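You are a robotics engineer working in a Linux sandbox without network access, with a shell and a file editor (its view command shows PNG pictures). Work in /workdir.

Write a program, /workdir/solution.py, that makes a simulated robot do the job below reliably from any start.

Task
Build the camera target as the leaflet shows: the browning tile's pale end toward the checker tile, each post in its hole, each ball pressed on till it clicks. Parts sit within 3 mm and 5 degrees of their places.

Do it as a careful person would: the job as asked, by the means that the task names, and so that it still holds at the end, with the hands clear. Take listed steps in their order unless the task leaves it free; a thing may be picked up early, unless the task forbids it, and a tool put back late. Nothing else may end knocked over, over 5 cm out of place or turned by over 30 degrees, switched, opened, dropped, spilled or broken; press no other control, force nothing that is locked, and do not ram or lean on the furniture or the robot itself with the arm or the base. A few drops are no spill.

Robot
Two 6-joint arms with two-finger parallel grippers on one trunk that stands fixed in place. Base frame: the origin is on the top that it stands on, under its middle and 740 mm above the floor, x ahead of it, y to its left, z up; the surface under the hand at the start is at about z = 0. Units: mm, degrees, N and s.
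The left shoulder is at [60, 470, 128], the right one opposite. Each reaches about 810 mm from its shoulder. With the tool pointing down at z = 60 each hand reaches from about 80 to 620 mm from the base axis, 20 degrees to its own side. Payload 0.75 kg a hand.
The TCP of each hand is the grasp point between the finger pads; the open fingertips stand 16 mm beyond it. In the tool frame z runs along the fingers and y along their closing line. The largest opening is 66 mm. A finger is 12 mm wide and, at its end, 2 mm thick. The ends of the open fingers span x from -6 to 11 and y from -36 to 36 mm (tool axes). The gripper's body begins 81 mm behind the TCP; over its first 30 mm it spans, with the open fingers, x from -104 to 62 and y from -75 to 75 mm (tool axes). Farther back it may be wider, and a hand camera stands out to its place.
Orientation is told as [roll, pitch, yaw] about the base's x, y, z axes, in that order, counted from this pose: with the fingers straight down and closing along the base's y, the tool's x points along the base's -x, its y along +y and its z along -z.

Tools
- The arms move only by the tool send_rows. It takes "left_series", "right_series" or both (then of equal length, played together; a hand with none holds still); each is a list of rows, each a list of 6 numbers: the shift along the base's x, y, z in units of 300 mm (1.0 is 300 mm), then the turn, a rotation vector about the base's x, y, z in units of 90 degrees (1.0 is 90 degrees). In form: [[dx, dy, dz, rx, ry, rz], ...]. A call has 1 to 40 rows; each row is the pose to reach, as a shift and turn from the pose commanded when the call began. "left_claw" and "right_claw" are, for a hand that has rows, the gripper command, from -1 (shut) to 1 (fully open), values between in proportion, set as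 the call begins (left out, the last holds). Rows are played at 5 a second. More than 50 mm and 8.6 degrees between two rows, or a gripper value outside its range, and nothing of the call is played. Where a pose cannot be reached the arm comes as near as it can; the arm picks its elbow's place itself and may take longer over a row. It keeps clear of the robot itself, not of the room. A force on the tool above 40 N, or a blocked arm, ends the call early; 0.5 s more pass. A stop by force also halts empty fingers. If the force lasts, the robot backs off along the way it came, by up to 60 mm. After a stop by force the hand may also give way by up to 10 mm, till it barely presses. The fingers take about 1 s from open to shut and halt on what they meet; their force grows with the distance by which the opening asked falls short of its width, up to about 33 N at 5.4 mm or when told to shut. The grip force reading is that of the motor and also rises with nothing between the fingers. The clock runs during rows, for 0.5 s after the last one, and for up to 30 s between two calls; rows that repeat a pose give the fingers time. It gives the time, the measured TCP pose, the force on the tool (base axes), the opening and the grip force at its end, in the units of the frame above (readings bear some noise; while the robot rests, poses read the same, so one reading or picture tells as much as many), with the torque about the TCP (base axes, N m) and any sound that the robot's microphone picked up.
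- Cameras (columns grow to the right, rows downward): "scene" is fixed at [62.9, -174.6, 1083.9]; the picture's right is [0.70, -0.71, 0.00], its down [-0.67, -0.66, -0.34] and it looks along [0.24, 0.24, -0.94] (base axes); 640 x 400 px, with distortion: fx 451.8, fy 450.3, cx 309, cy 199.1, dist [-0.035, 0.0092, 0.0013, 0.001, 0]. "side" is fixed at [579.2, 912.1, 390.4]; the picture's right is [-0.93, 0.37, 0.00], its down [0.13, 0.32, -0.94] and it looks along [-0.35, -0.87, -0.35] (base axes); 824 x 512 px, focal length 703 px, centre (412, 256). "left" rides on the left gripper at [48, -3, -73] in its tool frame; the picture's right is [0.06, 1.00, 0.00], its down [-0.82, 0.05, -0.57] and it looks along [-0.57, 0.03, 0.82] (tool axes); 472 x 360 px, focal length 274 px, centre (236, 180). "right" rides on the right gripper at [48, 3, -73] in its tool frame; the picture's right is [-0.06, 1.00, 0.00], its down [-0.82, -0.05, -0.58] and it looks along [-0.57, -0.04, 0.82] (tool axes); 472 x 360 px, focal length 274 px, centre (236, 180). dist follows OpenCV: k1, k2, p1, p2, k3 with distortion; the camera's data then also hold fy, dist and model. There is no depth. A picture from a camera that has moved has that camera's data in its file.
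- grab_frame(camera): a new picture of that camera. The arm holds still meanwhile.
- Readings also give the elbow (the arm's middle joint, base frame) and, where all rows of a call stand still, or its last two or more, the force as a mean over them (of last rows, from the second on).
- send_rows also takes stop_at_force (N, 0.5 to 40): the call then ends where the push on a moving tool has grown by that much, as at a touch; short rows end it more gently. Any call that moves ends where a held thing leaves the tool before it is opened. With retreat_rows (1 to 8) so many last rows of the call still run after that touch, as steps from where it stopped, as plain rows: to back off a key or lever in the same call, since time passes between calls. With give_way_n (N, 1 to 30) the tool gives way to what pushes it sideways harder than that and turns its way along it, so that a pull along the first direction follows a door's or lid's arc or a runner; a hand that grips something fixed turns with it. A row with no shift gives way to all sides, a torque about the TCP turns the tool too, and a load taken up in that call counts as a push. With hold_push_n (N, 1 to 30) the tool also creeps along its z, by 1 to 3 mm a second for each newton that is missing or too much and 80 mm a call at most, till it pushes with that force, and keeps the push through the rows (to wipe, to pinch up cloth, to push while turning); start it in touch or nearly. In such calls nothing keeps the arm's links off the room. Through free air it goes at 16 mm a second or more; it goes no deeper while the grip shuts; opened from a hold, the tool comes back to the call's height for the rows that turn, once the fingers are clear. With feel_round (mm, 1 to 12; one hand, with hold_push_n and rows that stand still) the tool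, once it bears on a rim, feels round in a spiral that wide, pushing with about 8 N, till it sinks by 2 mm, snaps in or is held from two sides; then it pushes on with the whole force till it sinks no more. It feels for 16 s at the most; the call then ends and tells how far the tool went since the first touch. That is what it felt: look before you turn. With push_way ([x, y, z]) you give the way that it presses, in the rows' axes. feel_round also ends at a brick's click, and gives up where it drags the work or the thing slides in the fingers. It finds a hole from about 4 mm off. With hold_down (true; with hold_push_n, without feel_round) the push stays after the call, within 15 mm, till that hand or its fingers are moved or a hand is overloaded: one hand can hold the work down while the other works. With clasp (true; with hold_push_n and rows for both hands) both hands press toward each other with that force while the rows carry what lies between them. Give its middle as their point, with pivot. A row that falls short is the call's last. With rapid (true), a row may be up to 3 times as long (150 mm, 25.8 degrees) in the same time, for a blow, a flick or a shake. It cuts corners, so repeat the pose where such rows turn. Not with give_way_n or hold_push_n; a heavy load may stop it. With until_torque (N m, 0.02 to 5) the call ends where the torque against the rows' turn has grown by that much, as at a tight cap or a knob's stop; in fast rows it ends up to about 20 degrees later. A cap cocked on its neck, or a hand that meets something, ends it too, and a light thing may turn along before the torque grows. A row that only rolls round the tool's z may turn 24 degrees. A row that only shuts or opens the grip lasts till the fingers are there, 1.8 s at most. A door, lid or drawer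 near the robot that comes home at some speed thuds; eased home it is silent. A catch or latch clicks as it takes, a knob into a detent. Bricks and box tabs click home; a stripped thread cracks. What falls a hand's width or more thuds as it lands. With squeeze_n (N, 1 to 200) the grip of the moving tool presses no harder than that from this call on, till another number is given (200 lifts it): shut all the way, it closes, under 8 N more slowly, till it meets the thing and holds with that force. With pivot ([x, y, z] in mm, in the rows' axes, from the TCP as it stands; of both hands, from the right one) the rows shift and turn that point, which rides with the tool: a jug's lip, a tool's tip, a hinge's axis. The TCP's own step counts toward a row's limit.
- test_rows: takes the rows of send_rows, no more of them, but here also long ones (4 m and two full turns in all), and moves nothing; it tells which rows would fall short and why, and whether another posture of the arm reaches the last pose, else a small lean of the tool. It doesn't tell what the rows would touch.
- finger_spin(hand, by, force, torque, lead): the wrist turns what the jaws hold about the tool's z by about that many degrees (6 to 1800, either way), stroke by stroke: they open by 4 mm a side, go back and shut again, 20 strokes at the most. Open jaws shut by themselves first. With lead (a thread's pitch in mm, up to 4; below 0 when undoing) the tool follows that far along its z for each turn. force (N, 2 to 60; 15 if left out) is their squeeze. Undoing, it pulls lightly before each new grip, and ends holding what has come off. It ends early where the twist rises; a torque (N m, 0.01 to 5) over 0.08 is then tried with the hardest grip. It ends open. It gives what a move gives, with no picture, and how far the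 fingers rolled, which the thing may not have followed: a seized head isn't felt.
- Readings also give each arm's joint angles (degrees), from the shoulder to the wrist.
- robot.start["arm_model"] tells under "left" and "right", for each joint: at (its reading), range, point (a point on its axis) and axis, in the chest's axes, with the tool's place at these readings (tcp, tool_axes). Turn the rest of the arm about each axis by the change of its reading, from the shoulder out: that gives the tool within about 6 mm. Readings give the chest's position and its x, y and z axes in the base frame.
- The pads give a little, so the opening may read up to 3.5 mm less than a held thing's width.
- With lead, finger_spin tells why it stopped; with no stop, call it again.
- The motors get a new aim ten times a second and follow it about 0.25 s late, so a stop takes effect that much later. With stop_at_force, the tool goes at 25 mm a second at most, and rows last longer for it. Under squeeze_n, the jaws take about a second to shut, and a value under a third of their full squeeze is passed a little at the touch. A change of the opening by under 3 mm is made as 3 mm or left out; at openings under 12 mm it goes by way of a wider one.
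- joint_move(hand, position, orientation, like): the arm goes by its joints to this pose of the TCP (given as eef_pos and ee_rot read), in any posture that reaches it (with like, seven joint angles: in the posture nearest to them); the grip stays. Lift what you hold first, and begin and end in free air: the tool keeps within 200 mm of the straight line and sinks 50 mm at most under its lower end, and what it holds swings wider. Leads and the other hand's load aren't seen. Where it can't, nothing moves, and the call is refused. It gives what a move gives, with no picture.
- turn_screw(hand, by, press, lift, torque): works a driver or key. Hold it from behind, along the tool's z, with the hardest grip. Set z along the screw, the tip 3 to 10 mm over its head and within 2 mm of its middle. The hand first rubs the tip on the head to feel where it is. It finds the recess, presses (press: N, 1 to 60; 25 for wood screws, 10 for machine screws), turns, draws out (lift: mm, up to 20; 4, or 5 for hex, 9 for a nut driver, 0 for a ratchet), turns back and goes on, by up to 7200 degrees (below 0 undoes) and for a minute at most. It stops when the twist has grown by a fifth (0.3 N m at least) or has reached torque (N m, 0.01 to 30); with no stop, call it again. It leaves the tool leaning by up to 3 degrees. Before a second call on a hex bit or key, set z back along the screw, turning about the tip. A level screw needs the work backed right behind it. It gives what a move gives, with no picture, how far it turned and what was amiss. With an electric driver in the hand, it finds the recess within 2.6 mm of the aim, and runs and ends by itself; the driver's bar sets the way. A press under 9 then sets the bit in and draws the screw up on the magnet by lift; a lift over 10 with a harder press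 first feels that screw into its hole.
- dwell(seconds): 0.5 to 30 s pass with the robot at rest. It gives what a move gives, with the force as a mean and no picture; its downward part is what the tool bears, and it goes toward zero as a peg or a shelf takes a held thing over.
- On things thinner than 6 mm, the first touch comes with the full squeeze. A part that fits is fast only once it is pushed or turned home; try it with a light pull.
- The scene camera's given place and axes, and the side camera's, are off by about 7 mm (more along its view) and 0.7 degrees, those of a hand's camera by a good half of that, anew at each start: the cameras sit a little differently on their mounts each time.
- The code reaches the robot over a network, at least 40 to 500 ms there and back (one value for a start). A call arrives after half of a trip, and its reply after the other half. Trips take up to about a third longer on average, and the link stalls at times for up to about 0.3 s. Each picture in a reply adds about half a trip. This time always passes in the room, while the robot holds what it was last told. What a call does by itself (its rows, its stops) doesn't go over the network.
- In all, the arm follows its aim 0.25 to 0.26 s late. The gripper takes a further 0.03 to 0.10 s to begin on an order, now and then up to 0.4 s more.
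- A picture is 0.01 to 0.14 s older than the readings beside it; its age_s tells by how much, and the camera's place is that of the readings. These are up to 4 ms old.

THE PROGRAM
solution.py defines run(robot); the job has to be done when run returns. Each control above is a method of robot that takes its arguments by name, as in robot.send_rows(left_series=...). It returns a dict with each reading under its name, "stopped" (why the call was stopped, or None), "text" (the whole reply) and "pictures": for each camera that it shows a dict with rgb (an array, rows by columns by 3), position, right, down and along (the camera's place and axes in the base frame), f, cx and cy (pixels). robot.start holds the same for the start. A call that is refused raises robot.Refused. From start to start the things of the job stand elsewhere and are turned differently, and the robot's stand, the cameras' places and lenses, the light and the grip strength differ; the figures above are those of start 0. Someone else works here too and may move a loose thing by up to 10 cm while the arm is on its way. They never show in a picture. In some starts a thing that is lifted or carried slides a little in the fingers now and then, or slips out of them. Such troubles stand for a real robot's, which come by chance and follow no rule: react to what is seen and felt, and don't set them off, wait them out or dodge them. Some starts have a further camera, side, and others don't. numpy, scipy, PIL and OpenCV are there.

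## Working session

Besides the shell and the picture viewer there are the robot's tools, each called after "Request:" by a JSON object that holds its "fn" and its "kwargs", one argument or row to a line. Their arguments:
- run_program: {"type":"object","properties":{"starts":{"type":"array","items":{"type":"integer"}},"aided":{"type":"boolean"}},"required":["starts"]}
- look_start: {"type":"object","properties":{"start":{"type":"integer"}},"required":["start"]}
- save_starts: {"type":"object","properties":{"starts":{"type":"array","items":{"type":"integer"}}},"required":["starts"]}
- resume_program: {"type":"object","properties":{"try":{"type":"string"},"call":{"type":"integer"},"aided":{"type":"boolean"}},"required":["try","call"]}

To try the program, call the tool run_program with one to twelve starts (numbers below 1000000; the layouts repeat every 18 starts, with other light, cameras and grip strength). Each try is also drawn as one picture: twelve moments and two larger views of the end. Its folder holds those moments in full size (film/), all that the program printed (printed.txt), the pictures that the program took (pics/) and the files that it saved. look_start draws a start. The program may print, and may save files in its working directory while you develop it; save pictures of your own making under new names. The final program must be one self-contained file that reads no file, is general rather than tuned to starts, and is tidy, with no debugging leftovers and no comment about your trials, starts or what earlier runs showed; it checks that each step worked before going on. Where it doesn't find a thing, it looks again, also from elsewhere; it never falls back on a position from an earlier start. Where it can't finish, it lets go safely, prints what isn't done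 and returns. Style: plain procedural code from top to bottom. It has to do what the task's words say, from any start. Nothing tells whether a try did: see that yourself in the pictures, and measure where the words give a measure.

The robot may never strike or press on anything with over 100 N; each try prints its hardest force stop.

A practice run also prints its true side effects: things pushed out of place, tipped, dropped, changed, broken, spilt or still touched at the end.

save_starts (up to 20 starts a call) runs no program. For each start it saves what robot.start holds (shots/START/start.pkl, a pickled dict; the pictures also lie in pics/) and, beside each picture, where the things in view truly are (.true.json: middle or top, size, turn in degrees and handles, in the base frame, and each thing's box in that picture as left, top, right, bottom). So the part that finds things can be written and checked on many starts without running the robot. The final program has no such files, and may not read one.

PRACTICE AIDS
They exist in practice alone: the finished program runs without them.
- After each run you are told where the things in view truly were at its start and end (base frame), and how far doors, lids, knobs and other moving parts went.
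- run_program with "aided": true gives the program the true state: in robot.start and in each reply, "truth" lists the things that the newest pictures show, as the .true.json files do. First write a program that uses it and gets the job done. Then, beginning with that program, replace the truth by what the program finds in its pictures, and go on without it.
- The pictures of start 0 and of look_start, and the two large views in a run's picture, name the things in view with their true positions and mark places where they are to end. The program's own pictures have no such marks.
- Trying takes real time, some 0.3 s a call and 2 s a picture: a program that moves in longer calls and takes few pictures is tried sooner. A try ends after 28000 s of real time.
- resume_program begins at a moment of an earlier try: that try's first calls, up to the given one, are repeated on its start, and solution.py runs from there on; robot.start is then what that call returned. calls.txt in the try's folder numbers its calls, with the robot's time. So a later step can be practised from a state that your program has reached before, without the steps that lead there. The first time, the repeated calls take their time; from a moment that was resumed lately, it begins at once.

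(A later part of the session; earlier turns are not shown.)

View /workdir/tmp/a.png

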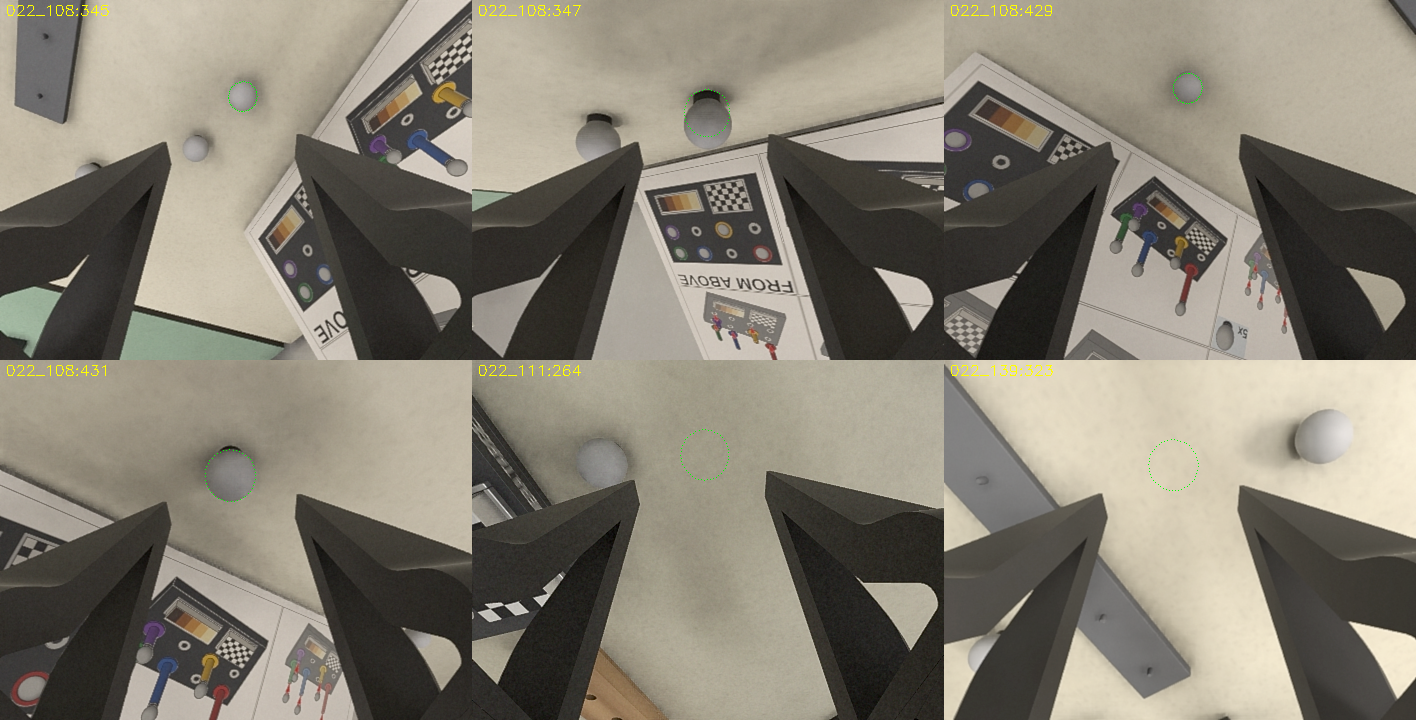

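```bash
cd /workdir; cat > tmp/z1.py <<'E'
import sys,re,glob,numpy as np
rows={}
for d in sys.argv[1:]:
    L=open(d+'/notes.txt').read().splitlines()
    for i,l in enumerate(L):
        if ' PLAN ' in l or l.split()[1:2]==['PLAN']:
            name=l.split()[2]
            fits=[]
            for m in L[i+1:i+8]:
                if 'PLAN' in m or 'gap' in m or 'SETBACK' in m: break
                if 'refit' in m:
                    fits.append((float(re.search(r' m(\S+)',m).group(1)),np.array(m[m.index('[')+1:m.index(']')].split(),float)[:3]))
            if len(fits)>=3: rows.setdefault(name if name in('ball','checker','browning') else 'post',[]).append(np.r_[fits[0][1],fits[1][1],fits[2][1],fits[0][0],fits[1][0],fits[2][0]])
np.set_printoptions(precision=2,suppress=True,linewidth=200)
for k,r in rows.items():
    r=np.array(r);print(k,len(r));print(' mean',r.mean(0));print(' std ',r.std(0));print(' min ',r.min(0));print(' max ',r.max(0))
    s=r[:,:3]+r[:,3:6]+r[:,6:9];print(' total mean',s.mean(0),'std',s.std(0),'min',s.min(0),'max',s.max(0))
E
python tmp/z1.py runs/020_start* runs/021_start* runs/022_start*; cat src/d_fit.py
```

```text
browning 37
 mean [-0.21 -0.19  0.29  0.04  0.08 -0.75 -0.13 -0.   -0.05  0.96  0.99  0.94]
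 std  [0.62 0.41 1.09 0.34 0.31 1.04 1.02 0.21 0.27 0.03 0.02 0.19]
 min  [-2.1  -1.1  -3.5  -0.7  -0.8  -2.9  -6.1  -0.9  -1.1   0.91  0.94  0.  ]
 max  [1.3 0.9 2.2 1.  0.6 2.3 0.6 0.4 0.5 1.  1.  1. ]
 total mean [-0.3  -0.12 -0.51] std [1.35 0.46 0.95] min [-7.2 -1.4 -2.4] max [1.3 0.6 2. ]
checker 33
 mean [-0.04  0.13 -0.68  0.08 -0.01  0.12 -0.01  0.02 -0.06  1.    0.99  0.96]
 std  [0.42 0.31 0.56 0.24 0.3  0.24 0.19 0.17 0.2  0.   0.01 0.02]
 min  [-0.9  -0.5  -1.7  -0.4  -0.6  -0.4  -0.4  -0.3  -0.6   0.99  0.96  0.91]
 max  [1.1 0.8 0.5 0.5 0.8 0.6 0.5 0.3 0.4 1.  1.  1. ]
 total mean [ 0.04  0.13 -0.62] std [0.45 0.46 0.61] min [-0.8 -0.8 -1.6] max [1.3 1.1 0.7]
post 164
 mean [-0.49 -0.31 -1.42  0.14 -0.08  0.67 -0.05  0.07  0.19  0.97  0.96  0.96]
 std  [2.45 1.61 1.8  0.52 0.56 1.26 0.25 0.28 0.44 0.04 0.04 0.05]
 min  [-13.9  -10.3   -6.4   -3.1   -2.4   -2.4   -1.1   -0.8   -1.9    0.81   0.79   0.78]
 max  [14.2  2.4  2.9  1.6  2.   5.6  0.8  1.1  1.5  1.   1.   1. ]
 total mean [-0.4  -0.31 -0.56] std [2.44 1.66 1.07] min [-14.1 -11.   -4.1] max [14.5  1.7  2.5]
ball 156
 mean [ 0.63 -0.07 -4.61 -0.47  0.02  3.48 -0.17 -0.06  1.01  0.82  0.9   0.91]
 std  [1.39 1.75 3.44 0.85 1.22 2.99 0.39 0.48 1.18 0.11 0.11 0.1 ]
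 min  [ -3.1   -6.3  -15.8   -4.6   -3.3   -4.3   -1.7   -3.1   -0.5    0.56   0.     0.  ]
 max  [ 6.   3.3  2.1  1.8  4.1 13.6  1.4  1.1  7.6  1.   1.   1. ]
 total mean [-0.01 -0.11 -0.12] std [1.01 1.04 1.05] min [-2.7 -3.6 -2.2] max [3.8 2.2 4.3]


# ---------------------------------------------------------------- pictures

def look(arm):
    picture = arm["robot"].grab_frame(camera=arm["hand"])["pictures"][arm["hand"]]
    return {"arm": arm, "q": arm["q"], "gap": arm["gap"], "held": arm["held"], "rgb": np.float32(picture["rgb"]),
            "f": picture["f"], "centre": np.array([picture["cx"], picture["cy"]]) - 0.5}


def camera_pose(view):
    return hand_pose(view["arm"], view["q"]) @ view["arm"]["camera"]


def project(view, points):
    """Pixels of points that are given in the camera's frame."""
    return view["f"] * points[..., :2] / np.maximum(points[..., 2:], 1) + view["centre"]


def sample(image, pixels, border=cv2.BORDER_REPLICATE):
    return cv2.remap(image, np.float32(pixels), None, cv2.INTER_LINEAR, borderMode=border)


def cover(view, mask, points, margin=0):
    """Mark the convex hull of points, given in the camera's frame, in a mask."""
    hull = cv2.convexHull(np.int32(project(view, points).clip(-9000, 9000).round()))
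    cv2.fillConvexPoly(mask, hull, 1)
    if margin:
        cv2.polylines(mask, [hull], True, 1, 2 * margin)


def finger_mask(view, margin=3):
    """The pixels that the hand's own fingers hide."""
    mask = np.zeros(view["rgb"].shape[:2], np.uint8)
    blade = [(-1.6, 0, 16), (8.5, 0, 16), (8.5, 2, 16), (-25, 6.5, -50), (-25, 30, -50),
             (17, 20, -27), (17, 3, -27)]
    knuckle = [(x, y, z) for x, z in ((24.5, -38), (29, -47), (29, -65), (-25, -65)) for y in (6, 28)]
    for sign in (-1, 1):
        for part in (blade, knuckle):
            points = (np.array(part) + [0, view["gap"] / 2, 0]) * [1, sign, 1]
            cover(view, mask, apply(inv(view["arm"]["camera"]), points), margin)
    return mask


# ---------------------------------------------------------------- outlines
# An outline is a list of rows: a point, the edge's direction there, and the way to
# the side that shows more of the thing's tint. It depends on where the eye is.

GREY, BLUISH = np.full(3, 1 / 3), np.array([-0.5, -0.5, 1])


def edge(start, end, toward, spacing=3.0):
    start, end = np.array(start, float), np.array(end, float)
    count = max(int(norm(end - start) / spacing), 2)
    points = np.linspace(start, end, 2 * count + 1)[1::2]
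    return np.hstack([points, np.tile(np.r_[unit(end - start), toward], (count, 1))])


def circle(centre, radius, count, axes=np.eye(3)):
    angles = np.linspace(0, 2 * np.pi, count, endpoint=False)[:, None]
    out = np.cos(angles) * axes[0] + np.sin(angles) * axes[1]
    return np.hstack([centre + radius * out, np.cross(axes[2], out), -out])


def reverse(outline):
    return outline * np.repeat([1, 1, -1], 3)


def rectangle(half_x, half_y):
    """The four sides of a rectangle as start, end and outward direction."""
    corners = np.array([(1, -1, 0), (1, 1, 0), (-1, 1, 0), (-1, -1, 0), (1, -1, 0)])
    return [(a * [half_x, half_y, 0], b * [half_x, half_y, 0], (a + b) / 2)
            for a, b in zip(corners, corners[1:])]


def top_edges(eye, half):
    """The edges of a box's top face, at z = 0, that stand out against the table."""
    return np.vstack([edge(start, end, out, 5) for start, end, out in rectangle(*half) if (eye - start) @ out <= 0])


def finger_outline(gap):
    edges = []
    for sign in (-1, 1):
        def at(x, y, z):
            return x, sign * (gap / 2 + y), z
        edges += [edge(at(7, -0.1, 16), at(0, -0.1, 16), (0, -sign, 0), 0.7),
                  edge(at(-1.6, -0.1, 16), at(-14.3, 3.5, -19), (0, -sign, 0), 1.5),
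                  edge(at(8.3, 2, 16), at(12.4, 10.5, -4), (1, 0, 0.5), 1)]
    return np.vstack(edges)


def plate_outline(eye):
    """The plate's edges, the white rings round its holes and the white rims of its pockets."""
    edges = [top_edges(eye, PLATE_HALF)]
    for x, y in RINGS:
        edges += [circle((x, y, 0.1), RING_RADIUS, 24), reverse(circle((x, y, 0.1), HOLE_RADIUS, 12))]
    for name, (x, y) in POCKETS.items():
        for start, end, out in rectangle(*TILE_HALF[name]):
            rod = np.array([x, y, RIM_HEIGHT - 0.4]) + 2 * out
            across = unit(np.cross(end - start, eye - start - rod))
            for side in (across, -across):
                edges.append(edge(start + rod + 1.2 * side, end + rod + 1.2 * side, -side, 5))
    return np.vstack(edges)


def checker_outline(eye):
    edges = []
    for i in range(7):
        for j in range(5):
            if (i + j) % 2:
                centre = np.array([10 * i - 30, 10 * j - 20, 0])
                edges += [edge(centre + 0.8 * start + out, centre + 0.8 * end + out, out)
                          for start, end, out in rectangle(5, 5)]
    return np.vstack(edges)


def browning_outline(eye):
    """The white border and the steps between the five shades."""
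    half_x, half_y = np.array(TILE_HALF["browning tile"]) - 2
    edges = [edge(start, end, out) for start, end, out in rectangle(half_x, half_y)]
    edges += [edge((x, -half_y, 0), (x, half_y, 0), (-1, 0, 0)) for x in np.linspace(-half_x, half_x, 6)[1:-1]]
    return np.vstack(edges)


def post_cylinders(name):
    """Flange, shaft, pin and stud, each as radius, lowest and highest z."""
    top = SHAFT_TOP[name]
    return [(FLANGE_RADIUS, 0, FLANGE_HEIGHT), (SHAFT_RADIUS, FLANGE_HEIGHT, top),
            (PIN_RADIUS, -PIN_LENGTH, 0), (STUD_RADIUS, top, top + STUD_LENGTH)]


def pierced(eye, points, radius, low, high):
    """Whether the lines of sight through the points meet a cylinder about the z axis."""
    rays = points - eye + 1e-9
    near, far = np.sort((np.array([[low], [high]]) - eye[2]) / rays[:, 2], axis=0)
    nearest = np.clip(-(rays[:, :2] @ eye[:2]) / (rays[:, :2] ** 2).sum(axis=1), near, far)
    return norm(eye[:2] + nearest[:, None] * rays[:, :2], axis=1) < radius


def post_outline(name, eye):
    """The silhouette of a post's coloured part."""
    cylinders, edges = post_cylinders(name), []
    for radius, low, high in cylinders[:2]:
        edges += [circle((0, 0, z), radius, int(4 * radius)) for z in (low, high)]
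        graze = np.degrees(np.arccos(min(radius / norm(eye[:2]), 1)))
        for angle in heading(eye) + np.array([-graze, graze]):
            out = radius * turn("z", angle)[:3, 0]
            edges.append(edge(out + [0, 0, low], out + [0, 0, high], -out, min(2, (high - low) / 6)))
    outline = np.vstack(edges)
    for radius, low, high in cylinders:
        outline = outline[~pierced(eye, outline[:, :3], radius - 0.01, low + 0.01, high - 0.01)]
    inside = np.clip(outline[:, 2], FLANGE_HEIGHT / 2, SHAFT_TOP[name] - 5)[:, None] * [0, 0, 1]
    outline[:, 6:] = unit(inside - outline[:, :3])
    return outline


def ball_outline(eye):
    sight, sine = unit(eye), BALL_RADIUS / norm(eye)
    across = unit(np.cross(sight, [0.01, 0.02, 1]))
    return circle(BALL_RADIUS * sine * sight, BALL_RADIUS * np.sqrt(1 - sine ** 2), 48,
                  [across, np.cross(sight, across), sight])


# A shape is an outline, the mix of colours that rises across it, and the least such rise.
# With two mixes, a change of either in any direction counts.
SHAPES = {"plate": (plate_outline, GREY, 0.025),
          "checker tile": (checker_outline, GREY, 0.06),
          "browning tile": (browning_outline, np.array([0, 0.4, 0.6]), 0.02),
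          "block": (lambda eye: reverse(top_edges(eye, BLOCK_HALF)), np.array([1, -0.5, -0.5]), 0.015),
          "strip": (lambda eye: reverse(top_edges(eye, STRIP_HALF)), -GREY, 0.025),
          "ball": (ball_outline, np.c_[GREY, 3 * BLUISH], 0.015)}
TINTS = {"red post": (1, -0.7, -0.3), "blue post": (-0.7, -0.3, 1), "green post": (-0.7, 1, -0.3),
         "yellow post": (0.4, 0.6, -1), "purple post": (0.2, -1, 0.8)}
SHAPES.update({name: (partial(post_outline, name), np.array(tint), 0.015) for name, tint in TINTS.items()})

# The colours of the plain things, as shares of the table's red, green and blue.
COLOURS = {"block": (0.93, 0.74, 0.58), "strip": (0.47, 0.49, 0.57), "ball": (0.91, 0.94, 1.06),
           "red post": (0.94, 0.35, 0.37), "blue post": (0.31, 0.45, 0.86), "green post": (0.31, 0.61, 0.38),
           "yellow post": (1.01, 0.81, 0.24), "purple post": (0.54, 0.37, 0.85)}
MIDDLE_BROWN = (1.04, 0.77, 0.41)


def likeness(colours, wanted):
    """How near colours are to a wanted one, from 0 to 1."""
    hue, brightness = wanted / np.mean(wanted), colours.mean(axis=-1, keepdims=True) + 1e-3
    off_hue = norm(colours / brightness - hue, axis=-1) / (0.03 + 0.27 * norm(hue - 1))
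    off_brightness = np.log(brightness[..., 0] / np.mean(wanted)) / (0.2 + 0.35 * norm(hue - 1))
    return np.exp(-(off_hue ** 2 + off_brightness ** 2) / 2)


# ---------------------------------------------------------------- fitting

def find_edges(view, tint, pixels, normals, reach):
    """How far along each normal the tint rises most, and how steeply."""
    steps = np.arange(-reach - 3, reach + 3.1, 0.5)
    line = pixels[:, None] + steps[:, None] * normals[:, None]
    beside = (normals[:, ::-1] * [1, -1])[:, None]
    colours = sum(sample(view["rgb"], line + k * beside) for k in (-1, 0, 1)) / 3 / view["arm"]["table"]
    rise = 2 * ndimage.gaussian_filter1d(colours @ tint, max(1.5, reach / 4), axis=1, order=1)
    if tint.ndim == 2:
        rise = norm(rise, axis=2)
    peak = (rise >= ndimage.maximum_filter1d(rise, 3, axis=1)) & (abs(steps) <= reach)
    best = np.argmax(peak * rise * np.exp(-0.3 * (steps / reach) ** 2), axis=1)
    rows = np.arange(len(best))
    # The exact place is taken in linear light, where blur doesn't shift an edge.
    slope = norm(ndimage.gaussian_filter1d(colours ** 2.2, 1.2, axis=1, order=1), axis=2)
    slope *= abs(steps - steps[best, None]) <= 1.5
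    weight = np.maximum(slope - 0.5 * slope.max(axis=1, keepdims=True), 0) + 1e-12
    return weight @ steps / weight.sum(axis=1), (peak * rise)[rows, best]


def fit(view, camera, shape, prior, spread, mask, reaches, start=None):
    """Move a pose, within its spread round a prior, till the shape's outline lies on the picture's edges.

    Returns the pose, the share of the visible outline that was matched, the share of
    the outline that is visible, and the information matrix of the result.
    """
    outline_from, tint, least = shape
    to_camera, firmness = inv(camera), 1 / np.square(spread)
    pose = prior if start is None else start
    size = np.array(view["rgb"].shape[1::-1])
    for reach in reaches:
        outline = outline_from(apply(inv(pose), camera[:3, 3]))
        total = len(outline)
        pixels = project(view, apply(to_camera @ pose, outline[:, :3]))
        visible = ((pixels > 3) & (pixels < size - 4)).all(axis=1)
        if mask is not None:
            columns, rows = np.int32(pixels[visible].round()).T
            visible[visible] = mask[rows, columns] == 0
        if visible.sum() < 12:
            return {"pose": prior, "match": 0.0, "seen": 0.0, "information": np.diag(firmness)}
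        outline, pixels = outline[visible], pixels[visible]
        along, toward = (project(view, apply(to_camera @ pose, outline[:, :3] + 0.1 * way)) - pixels
                         for way in (outline[:, 3:6], outline[:, 6:]))
        normals = unit(along[:, ::-1] * [1, -1])
        normals *= np.where((normals * toward).sum(axis=1, keepdims=True) < 0, -1, 1)
        offsets, strength = find_edges(view, tint, pixels, normals, reach)
        goals = (pixels * normals).sum(axis=1) + offsets
        for tolerance in np.array([0.6, 0.4, 0.3, 0.2, 0.2]) * reach:
            arms = outline[:, :3] @ pose[:3, :3].T
            points = apply(to_camera, arms + pose[:3, 3])
            pixels = project(view, points)
            errors = (pixels * normals).sum(axis=1) - goals
            depthwise = -((pixels - view["centre"]) * normals).sum(axis=1)
            pull = np.c_[view["f"] * normals, depthwise] / points[:, 2:] @ to_camera[:3, :3]
            jacobian = np.hstack([pull, np.radians(np.cross(arms, pull))])
            weights = (strength > least) / (1 + (errors / tolerance) ** 2) ** 2 / (0.3 * reach) ** 2
            information = jacobian.T * weights @ jacobian + np.diag(firmness)
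            gradient = jacobian.T @ (weights * errors) + firmness * difference(prior, pose)
            pose = nudge(pose, -np.linalg.solve(information, gradient))
    match = np.mean((strength > least) & (abs(errors) < 0.8))
    return {"pose": pose, "match": match, "seen": len(outline) / total, "information": information}


def best_fit(view, camera, name, pose, spread, mask):
    """A fit near the expected outline; if that matches badly, also over a wider range and at other depths."""
    attempt = partial(fit, view, camera, SHAPES[name], pose, spread, mask)
    sight = unit(pose[:3, 3] - camera[:3, 3])
    best = first = attempt((5, 3, 2, 2))
    for reaches, deeper in (((16, 8, 4, 2, 2), 0), ((32, 16, 8, 4, 2, 2), 0), ((5, 3, 2, 2), -4), ((5, 3, 2, 2), 4)):
        if best["match"] < 0.93:
            other = attempt(reaches, shift(*deeper * sight) @ best["pose"] if deeper else pose)
            best = max(best, other, key=lambda result: result["match"] * min(result["seen"], first["seen"] or 1))
    return best


def loose_fit(view, camera, name, pose, spread, mask):
    """The best fit within a spread, or a far wider one if it shows that the part has slid or tipped."""
    result = best_fit(view, camera, name, pose, spread, mask)
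    if result["match"] < 0.8 and name != "ball":
        others = [best_fit(view, camera, name, pose @ shift(z=-slide), np.maximum(spread, 2) * 3, mask)
                  for slide in (0, 10, 20)]
        other = max(others, key=lambda other: other["match"] * min(other["seen"], result["seen"]))
        if other["match"] > max(result["match"] + 0.15, 0.7):
            return other
    return result


# ---------------------------------------------------------------- searching

MAP_CORNER, MAP_END, MAP_STEP = np.array([-80, -720]), (760, 780), 2.5


def colours_at(views, points):
    """The colours at a grid of points, mostly from near and steep views; NaN where none shows them."""
    total, weights = 0, 0
    for view in views:
        inner = cv2.distanceTransform(np.pad(1 - view["mask"], 1), cv2.DIST_L1, 3)[1:-1, 1:-1]
        camera = camera_pose(view)
        seen = np.float32(apply(inv(camera), points))
        layers = sample(np.dstack([view["rgb"] / view["arm"]["table"], (inner - 1).clip(0, 30)]),
                        project(view, seen), cv2.BORDER_CONSTANT)
        nearness = 300 * (camera[2, 3] - points[..., 2:]) ** 2 / norm(seen, axis=-1, keepdims=True) ** 3
        weight = layers[..., 3:] * nearness ** 8
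        total, weights = total + weight * layers[..., :3], weights + weight
    return total / np.where(weights > 0, weights, np.nan)


def top_view(views, height, plate=None):
    """A map of the colours as they would lie at a height over the table, or over the plate where that is."""
    x, y = np.meshgrid(*(np.arange(low, high, MAP_STEP) for low, high in zip(MAP_CORNER, MAP_END)))
    points = np.dstack([x, y, np.full(x.shape, height)])
    if plate:
        points[covers(plate, points), 2] += PLATE_HEIGHT
    return colours_at(views, points)


def search_map(colours, name, rest, yaws, count):
    """The likeliest poses of a thing on a map: its rest pose, shifted and turned by one of the yaws."""
    outline_from, tint, _ = SHAPES[name]
    feature = likeness(colours, COLOURS[name]) if name in COLOURS else colours @ tint
    # Slopes and the outline's normals are complex numbers, so one correlation scores all shifts.
    slopes = np.nan_to_num(np.gradient(feature, axis=1) + 1j * np.gradient(feature, axis=0))
    spectrum = fft.fft2(np.complex64(ndimage.gaussian_filter(slopes, 1)))
    outline, scores = outline_from(apply(inv(rest), (1, 0, 1e4))), []
    for yaw in yaws:
        spin, kernel = turn("z", yaw) @ rest, np.zeros_like(spectrum)
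        columns, rows = np.int32((apply(spin, outline[:, :3])[:, :2] / MAP_STEP).round()).T
        np.add.at(kernel, (rows, columns), unit(outline[:, 6:] @ spin[:2, :3].T) @ [1, 1j])
        scores.append(fft.ifft2(spectrum * fft.fft2(kernel).conj()).real)
    best, which = np.max(scores, axis=0), np.argmax(scores, axis=0)
    if name == "browning tile":
        best = best * ndimage.maximum_filter(np.nan_to_num(likeness(colours, MIDDLE_BROWN)), 7)
    peaks = np.argwhere(best == ndimage.maximum_filter(best, 9))
    peaks = peaks[np.argsort(-best[tuple(peaks.T)])[:count]]
    return [shift(*MAP_CORNER + MAP_STEP * peak[::-1]) @ turn("z", yaws[which[tuple(peak)]]) @ rest
            for peak in peaks]
```

```bash
cd /workdir; cat src/a_head.py src/b_math.py src/c_motion.py src/e_room.py
```

```text
"""Build the camera target: two tiles, five posts and five balls go onto the plate.

Each arm is calibrated on the plate with its own hand camera. Every part is then
found by fitting its outline to pictures, grasped, measured in the fingers, set in
its place and looked at again. Lengths are in mm, angles in degrees, and poses are
4 x 4 matrices in the base frame.
"""
from functools import cache, partial
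from itertools import islice

import cv2
import numpy as np
from numpy.linalg import inv, norm
from scipy import fft, ndimage
from scipy.optimize import least_squares
from scipy.spatial.transform import Rotation

# The target as the leaflet shows it, in the frame of the plate's top face.
PLATE_HALF = (120, 85)
PLATE_HEIGHT, RIM_HEIGHT, RING_RADIUS, HOLE_RADIUS = 22, 4, 10.45, 5.1
RINGS = [(x, y) for y in (62, 12) for x in (-90, -30, 30, 90)]
POCKETS = {"checker tile": (-58, -50), "browning tile": (48, -50)}
HOLES = {"red post": (-90, 62), "blue post": (30, 62), "green post": (90, 62),
         "yellow post": (-30, 12), "purple post": (90, 12)}

# A tile's origin is the middle of its top face; the pale end lies toward -x.
TILE_HALF = {"checker tile": (35, 25), "browning tile": (48, 18)}
TILE_HEIGHT = 16

# A post's origin is under the middle of its flange; z runs toward the ball's end.
SHAFT_TOP = {"red post": 95, "blue post": 80, "green post": 65,
             "yellow post": 50, "purple post": 36.5}
FLANGE_RADIUS, FLANGE_HEIGHT, SHAFT_RADIUS = 16.5, 3.3, 8
PIN_RADIUS, PIN_LENGTH, STUD_RADIUS, STUD_LENGTH = 4, 14, 2.5, 8

# A ball's origin is its centre; its neck points along -z.
BALL_RADIUS, NECK_RADIUS, NECK_END = 12, 6, 15
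BALL_FALL = 70  # how far it leans when it has fallen over

# The holders that the parts came in; their origins are the middles of their top faces.
BLOCK_HALF, STRIP_HALF = (125, 30), (120, 20)
TOPS = {"plate": PLATE_HEIGHT, "block": 20, "strip": 8, "checker tile": TILE_HEIGHT, "browning tile": TILE_HEIGHT}

COUNTS = {**dict.fromkeys([*POCKETS, *HOLES], 1), "ball": len(HOLES)}
PARTS = list(COUNTS)

# The arms. Joints: waist, shoulder, elbow, forearm roll, wrist, tool roll.
SIDES = {"left": -1, "right": 1}
LOWEST = np.array([-150, -70, 30, -125, 22, -168])
HIGHEST = np.array([150, 66, 165, 125, 123, 168])
PARKED = np.array([0, -20, 92, 0, 110, 0.0])
FRICTION = np.array([0.18, 0.6, 0.35, 0.05, 0.05, 0.15])  # a joint's lag, degrees
STIFFNESS = np.array([2.8, 4.5, 4.0, 1.0, 1.8, 1.0])  # N m per degree
FULL_OPENING = 66


class Setback(Exception):
    """A step didn't go as planned."""


# ---------------------------------------------------------------- poses

def shift(x=0.0, y=0.0, z=0.0):
    pose = np.eye(4)
    pose[:3, 3] = x, y, z
    return pose


def turn(axis, degrees):
    i, j = {"x": (1, 2), "y": (2, 0), "z": (0, 1)}[axis]
    cos, sin = np.cos(np.radians(degrees)), np.sin(np.radians(degrees))
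    pose = np.eye(4)
    pose[i, i], pose[i, j], pose[j, i], pose[j, j] = cos, -sin, sin, cos
    return pose


DOWN = turn("y", 180)  # the tool with its fingers straight down


def apply(pose, points):
    return np.asarray(points, float) @ pose[:3, :3].T + pose[:3, 3]


def nudge(pose, step):
    """The pose shifted by step[:3] and turned about its own origin by step[3:]."""
    moved = shift(*(pose[:3, 3] + step[:3]))
    moved[:3, :3] = Rotation.from_rotvec(step[3:], degrees=True).as_matrix() @ pose[:3, :3]
    return moved


def difference(start, end):
    """The step that nudges start to end."""
    rotation = Rotation.from_matrix(end[:3, :3] @ start[:3, :3].T)
    return np.r_[end[:3, 3] - start[:3, 3], rotation.as_rotvec(degrees=True)]


def unit(vectors):
    return vectors / (norm(vectors, axis=-1, keepdims=True) + 1e-12)


def heading(vector):
    return np.degrees(np.arctan2(vector[1], vector[0]))


def lean(pose):
    """The angle between a pose's z axis and the vertical."""
    return np.degrees(np.arccos(np.clip(pose[2, 2], -1, 1)))


# ---------------------------------------------------------------- kinematics

def shoulder(side):
    return shift(60, -470 * side, 128)


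def forward(side, q):
    return (shoulder(side) @ turn("z", side * q[0]) @ turn("y", q[1]) @ shift(59.6, 0, 300)
            @ turn("y", q[2]) @ shift(z=300) @ turn("z", side * q[3]) @ turn("y", q[4])
            @ shift(z=199.7) @ turn("z", side * q[5]))


def inverse(side, pose):
    """Joints for a tool pose, elbow up; out of reach the elbow is taken as straight."""
    wrist = pose[:3, 3] - 199.7 * pose[:3, 2] - shoulder(side)[:3, 3]
    upper, kink = np.hypot(59.6, 300), heading((300, 59.6))
    bend = np.arccos(np.clip((wrist @ wrist - upper ** 2 - 300 ** 2) / (600 * upper), -1, 1))
    waist, elbow = heading(wrist), np.degrees(bend) + kink
    lift = (heading((wrist[2], norm(wrist[:2]))) - kink
            - heading((upper + 300 * np.cos(bend), 300 * np.sin(bend))))
    rest = (turn("z", waist) @ turn("y", lift + elbow)).T @ pose
    return np.array([side * waist, lift, elbow, side * heading(rest[:2, 2]), lean(rest),
                     side * heading((-rest[2, 0], rest[2, 1]))])


def hand_pose(arm, q=None):
    """Where the tool truly is at these joint readings (by default the present ones)."""
    q = arm["q"] if q is None else q
    return arm["base"] @ forward(arm["side"], q + arm["offsets"])


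def joints_for(arm, pose):
    return inverse(arm["side"], inv(arm["base"]) @ pose) - arm["offsets"]


def joint_room(q):
    """Degrees left to the nearest joint limit; below zero the pose is out of reach."""
    return min((q - LOWEST).min(), (HIGHEST - q).min())


def sag(q):
    upper, fore = np.sin(np.radians([q[1] + 11, q[1] + q[2]]))
    return np.array([0, 0.95 * upper + 0.57 * fore, 0.63 * fore, 0, 0, 0])


# ---------------------------------------------------------------- moving

def read_tool(reply, hand):
    pose = shift(*reply[hand + "_eef_pos"])
    pose[:3, :3] = Rotation.from_euler("xyz", reply[hand + "_ee_rot"], degrees=True).as_matrix()
    return pose @ DOWN


def read_camera(picture):
    pose = shift(*picture["position"])
    axes = np.array([picture["right"], picture["down"], picture["along"]]).T
    pose[:3, :3] = Rotation.from_matrix(axes).as_matrix()
    return pose


def take_readings(arm, reply):
    arm["q"] = inverse(arm["side"], read_tool(reply, arm["hand"]))
    arm["gap"] = reply[arm["hand"] + "_grip_width"]


def home(arm):
    """Park an arm by its joints, which also makes its commanded pose known."""
    pose = forward(arm["side"], PARKED)
    angles = Rotation.from_matrix((pose @ DOWN)[:3, :3]).as_euler("xyz", degrees=True)
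    take_readings(arm, arm["robot"].joint_move(
        hand=arm["hand"], position=pose[:3, 3].tolist(), orientation=angles.tolist(),
        like=np.insert(PARKED, 2, 0).tolist()))
    arm["aim"], arm["trim"] = PARKED, np.zeros(6)


def start_arm(robot, hand):
    mount = inv(read_tool(robot.start, hand)) @ read_camera(robot.start["pictures"][hand])
    arm = {"robot": robot, "hand": hand, "side": SIDES[hand], "base": np.eye(4), "offsets": np.zeros(6),
           "mount": mount, "camera": mount, "table": None, "held": None, "tries": 0, "clicked": False}
    home(arm)
    return arm


def between(side, start, end, mm, degrees):
    """Even steps in the joints from start to end, none longer than mm or degrees."""
    count = 1
    while True:
        path = np.linspace(start, end, count + 1)
        poses = [forward(side, q) for q in path]
        steps = np.array([difference(a, b) for a, b in zip(poses, poses[1:])])
        excess = max(norm(steps[:, :3], axis=1).max() / mm, norm(steps[:, 3:], axis=1).max() / degrees)
        if excess <= 1:
            return list(path[1:])
        count = int(count * excess) + 1


def send(arm, aims, opening=None):
    """Play joint aims as rows. Returns the last reply."""
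    hand, side = arm["hand"], arm["side"]
    rows = []
    for start, end in zip([arm["aim"]] + aims, aims):
        rows += between(side, start, end, 49, 8.4)
    claw = {} if opening is None else {hand + "_claw": float(2 * opening / FULL_OPENING - 1)}
    for first in range(0, len(rows), 40):
        origin, part = forward(side, arm["aim"]), rows[first:first + 40]
        series = [(difference(origin, forward(side, q)) / np.repeat([300, 90], 3)).tolist() for q in part]
        reply = arm["robot"].send_rows(**{hand + "_series": series}, **claw)
        take_readings(arm, reply)
        arm["clicked"] |= "snap" in str(reply.get("heard"))
        trouble = reply["stopped"] or ("out of reach" in reply["text"] and "a pose was out of reach")
        arm["aim"] = arm["q"] if trouble else part[-1]
        if trouble:
            raise Setback(f"the {hand} arm stopped: {trouble}")
    return reply


def follow(arm, path, opening=None, push=0):
    """Take the joints along a path, leading them by their friction, their sag and a push (N) downward."""
    heights = [forward(arm["side"], path[-1] + step)[2, 3] for step in np.r_[np.eye(6), -np.eye(6)]]
    levers = np.degrees(np.subtract(heights[:6], heights[6:]) / 2) / 1000
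    aims, stuck, way = [], arm["q"], np.zeros(6)
    for q in path:
        moves = abs(q - stuck) > 0.04
        way, stuck = np.where(moves, np.sign(q - stuck), way), np.where(moves, q, stuck)
        aims.append(q + FRICTION * way - sag(q) + arm["trim"] - push * levers / STIFFNESS)
    return send(arm, aims + aims[-1:], opening)


def straight(arm, start, end, mm):
    """Joints along a straight line of the tool, in steps of about mm."""
    step = difference(start, end)
    count = int(max(norm(step[:3]) / mm, norm(step[3:]) / 7)) + 1
    return [joints_for(arm, nudge(start, step * k / count)) for k in range(1, count + 1)]


def settle(arm, pose, tolerance, tries=4):
    """Bring the tool to a nearby pose, trimming the joints by what they miss."""
    for _ in range(tries):
        follow(arm, straight(arm, hand_pose(arm), pose, 6))
        arm["trim"] = (arm["trim"] + 0.35 * (joints_for(arm, pose) - arm["q"])).clip(-0.5, 0.5)
        if norm(difference(hand_pose(arm), pose) * [1, 1, 0.6, 0.6, 0.6, 0.6]) < tolerance:
            break


# ---------------------------------------------------------------- keeping clear
# A solid is a pose, half sizes in x and y, a corner radius, its lowest and highest z,
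# and the margin that the hand keeps from it.

def solid(pose, half_x, half_y, radius, low, high, margin):
    return np.r_[inv(pose)[:3].ravel(), half_x, half_y, radius, low, high, margin]


def block_points(low, high, spacing):
    """Points on the surface of a box."""
    axes = [np.linspace(a, b, int((b - a) / spacing) + 2) for a, b in zip(low, high)]
    points = np.stack(np.meshgrid(*axes), axis=-1).reshape(-1, 3)
    return points[((points == low) | (points == high)).any(axis=1)]


BODY = np.vstack([block_points((-22, -75, -105), (22, 75, -81), 16),
                  block_points((-104, -24, -135), (-60, 24, -93), 16),
                  block_points((42, -12, -88), (62, 12, -68), 16),
                  block_points((-40, -35, -230), (35, 35, -115), 25)])


@cache
def hand_points(gap):
    """Points on the gripper and in the depth of its jaws, in the tool's frame."""
    depths = [-81, -42, -20, 0, 16]
    parts = [BODY, block_points((-8, -gap / 4, -70), (14, gap / 4, -10), 14)]
    for z in np.linspace(-72, 16, 12):
        back, front, thick = (np.interp(z, depths, sizes) for sizes in
                              ([-22, -25, -16, -8, -2], [24, 30, 23, 14, 9], [27, 27, 21, 10, 2.5]))
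        blade = block_points((back, gap / 2, z), (front, gap / 2 + thick, z), 15)[::2]
        parts += [blade, blade * [1, -1, 1]]
    return np.vstack(parts)


def loaded_hand(arm, gap):
    """Points on the gripper and on what it holds."""
    points, held = hand_points(round(gap)), arm["held"]
    return np.vstack([points, apply(held["in_hand"], thing_points(held))]) if held else points


def corner_distance(a, b):
    return np.sqrt(np.maximum(a, 0) ** 2 + np.maximum(b, 0) ** 2) + np.minimum(np.maximum(a, b), 0)


def distances(points, solids):
    """Each point's distance from each solid, less the solid's margin."""
    frames = solids[:, :12].reshape(-1, 3, 4)
    half_x, half_y, radius, low, high, margin = solids[:, 12:].T[..., None]
    x, y, z = (frames[:, :, :3] @ points.T + frames[:, :, 3:]).transpose(1, 0, 2)
    side = corner_distance(abs(x) - half_x, abs(y) - half_y) - radius
    return corner_distance(side, np.maximum(low - z, z - high)) - margin


def clearance(points, solids):
    """The least distance between points and solids; all beyond 40 mm counts the same."""
    centre = points.mean(axis=0, keepdims=True)
    near = distances(centre, solids)[:, 0] < norm(points - centre, axis=1).max() + 40
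    return distances(points, solids[near]).min(initial=40)


TABLE = solid(np.eye(4), 0, 0, 5000, -500, 0, 2)
UNEXPLORED = np.array([solid(np.eye(4), 0, 0, 5000, -500, 130, 0),
                       solid(shift(470, 0, 130) @ turn("y", 36), 0, 700, 10, -100, 170, 10)])
ROBOT = np.array([solid(np.eye(4), 0, 0, 30, 0, 75, 25), solid(turn("y", -13), 0, 0, 25, 0, 900, 15)]
                 + [solid(shift(60, y), 6, 6, 94, 0, 76, 14) for y in (-470, 470)])


def room_at(arm, q, points, solids):
    """The clearance of the hand, given by its points, from the solids and the robot itself."""
    return min(clearance(apply(hand_pose(arm, q), points), solids),
               clearance(apply(forward(arm["side"], q), points), ROBOT))


def raised(arm, q, height):
    """Joints with the tool lifted to a height, and drawn in as far as reach demands."""
    pose = hand_pose(arm, q)
    rise = height - pose[2, 3]
    inward = unit(shoulder(arm["side"])[:2, 3] - pose[:2, 3])
    for pull in range(0, 250, 10) if rise > 0 else ():
        lifted = joints_for(arm, shift(*(pull * inward), rise) @ pose)
        if lifted[2] > LOWEST[2]:
            lifted[5] = q[5] + (lifted[5] - q[5] + 180) % 360 - 180
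            return lifted.clip(LOWEST - 4, HIGHEST + 2)
    return q


def travel(arm, goal, solids, opening=None):
    """Go to the goal's joints by the lowest way that passes everything with room to spare."""
    side = arm["side"]
    points = loaded_hand(arm, max(arm["gap"], opening or 0))
    best = None
    for height in (0, 70, 100, 130, 160, 200, 250, 320):
        corners = [arm["q"], raised(arm, arm["q"], height), raised(arm, goal, height), goal]
        legs = [(a, b, mm) for a, b, mm in zip(corners, corners[1:], (25, 44, 25)) if a is not b]
        dense = [arm["q"]] + [q for a, b, _ in legs for q in between(side, a, b, 15, 6)]
        poses = [hand_pose(arm, q) for q in dense]
        room = np.array([room_at(arm, q, points, solids) for q in dense])
        gone = np.cumsum([0] + [norm(a[:3, 3] - b[:3, 3]) for a, b in zip(poses, poses[1:])])
        wanted = np.minimum(np.minimum(room[0] + 0.2 * gone, room[-1] + 0.2 * (gone[-1] - gone)) - 3, 20)
        slack = (room - wanted).min()
        if best is None or slack > best[0]:
            best = slack, legs
        if slack >= 0:
            break
    path = [q for a, b, mm in best[1] for q in between(side, a, b, mm, 7.6)]
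    arm["trim"] = arm["trim"] / 2
    return follow(arm, path, opening)


def facing(azimuth, tilt):
    """The tool's orientation with its fingers leaning by tilt toward the azimuth."""
    return turn("z", azimuth) @ turn("y", -tilt) @ DOWN


def viewpoints(arm, point, distance, solids, tilts):
    """Joints from which the hand camera sees a point just above the fingertips."""
    ahead = arm["camera"][:3, 3] + distance * turn("y", -17)[:3, 2]
    points = loaded_hand(arm, FULL_OPENING)
    found = []
    for tilt in tilts:
        for azimuth in range(0, 360, 20):
            pose = shift(*point) @ facing(azimuth, tilt) @ shift(*-ahead)
            q = joints_for(arm, pose)
            if joint_room(q) > 0 and room_at(arm, q, points, solids) > 15:
                found.append(q)
    return found
```

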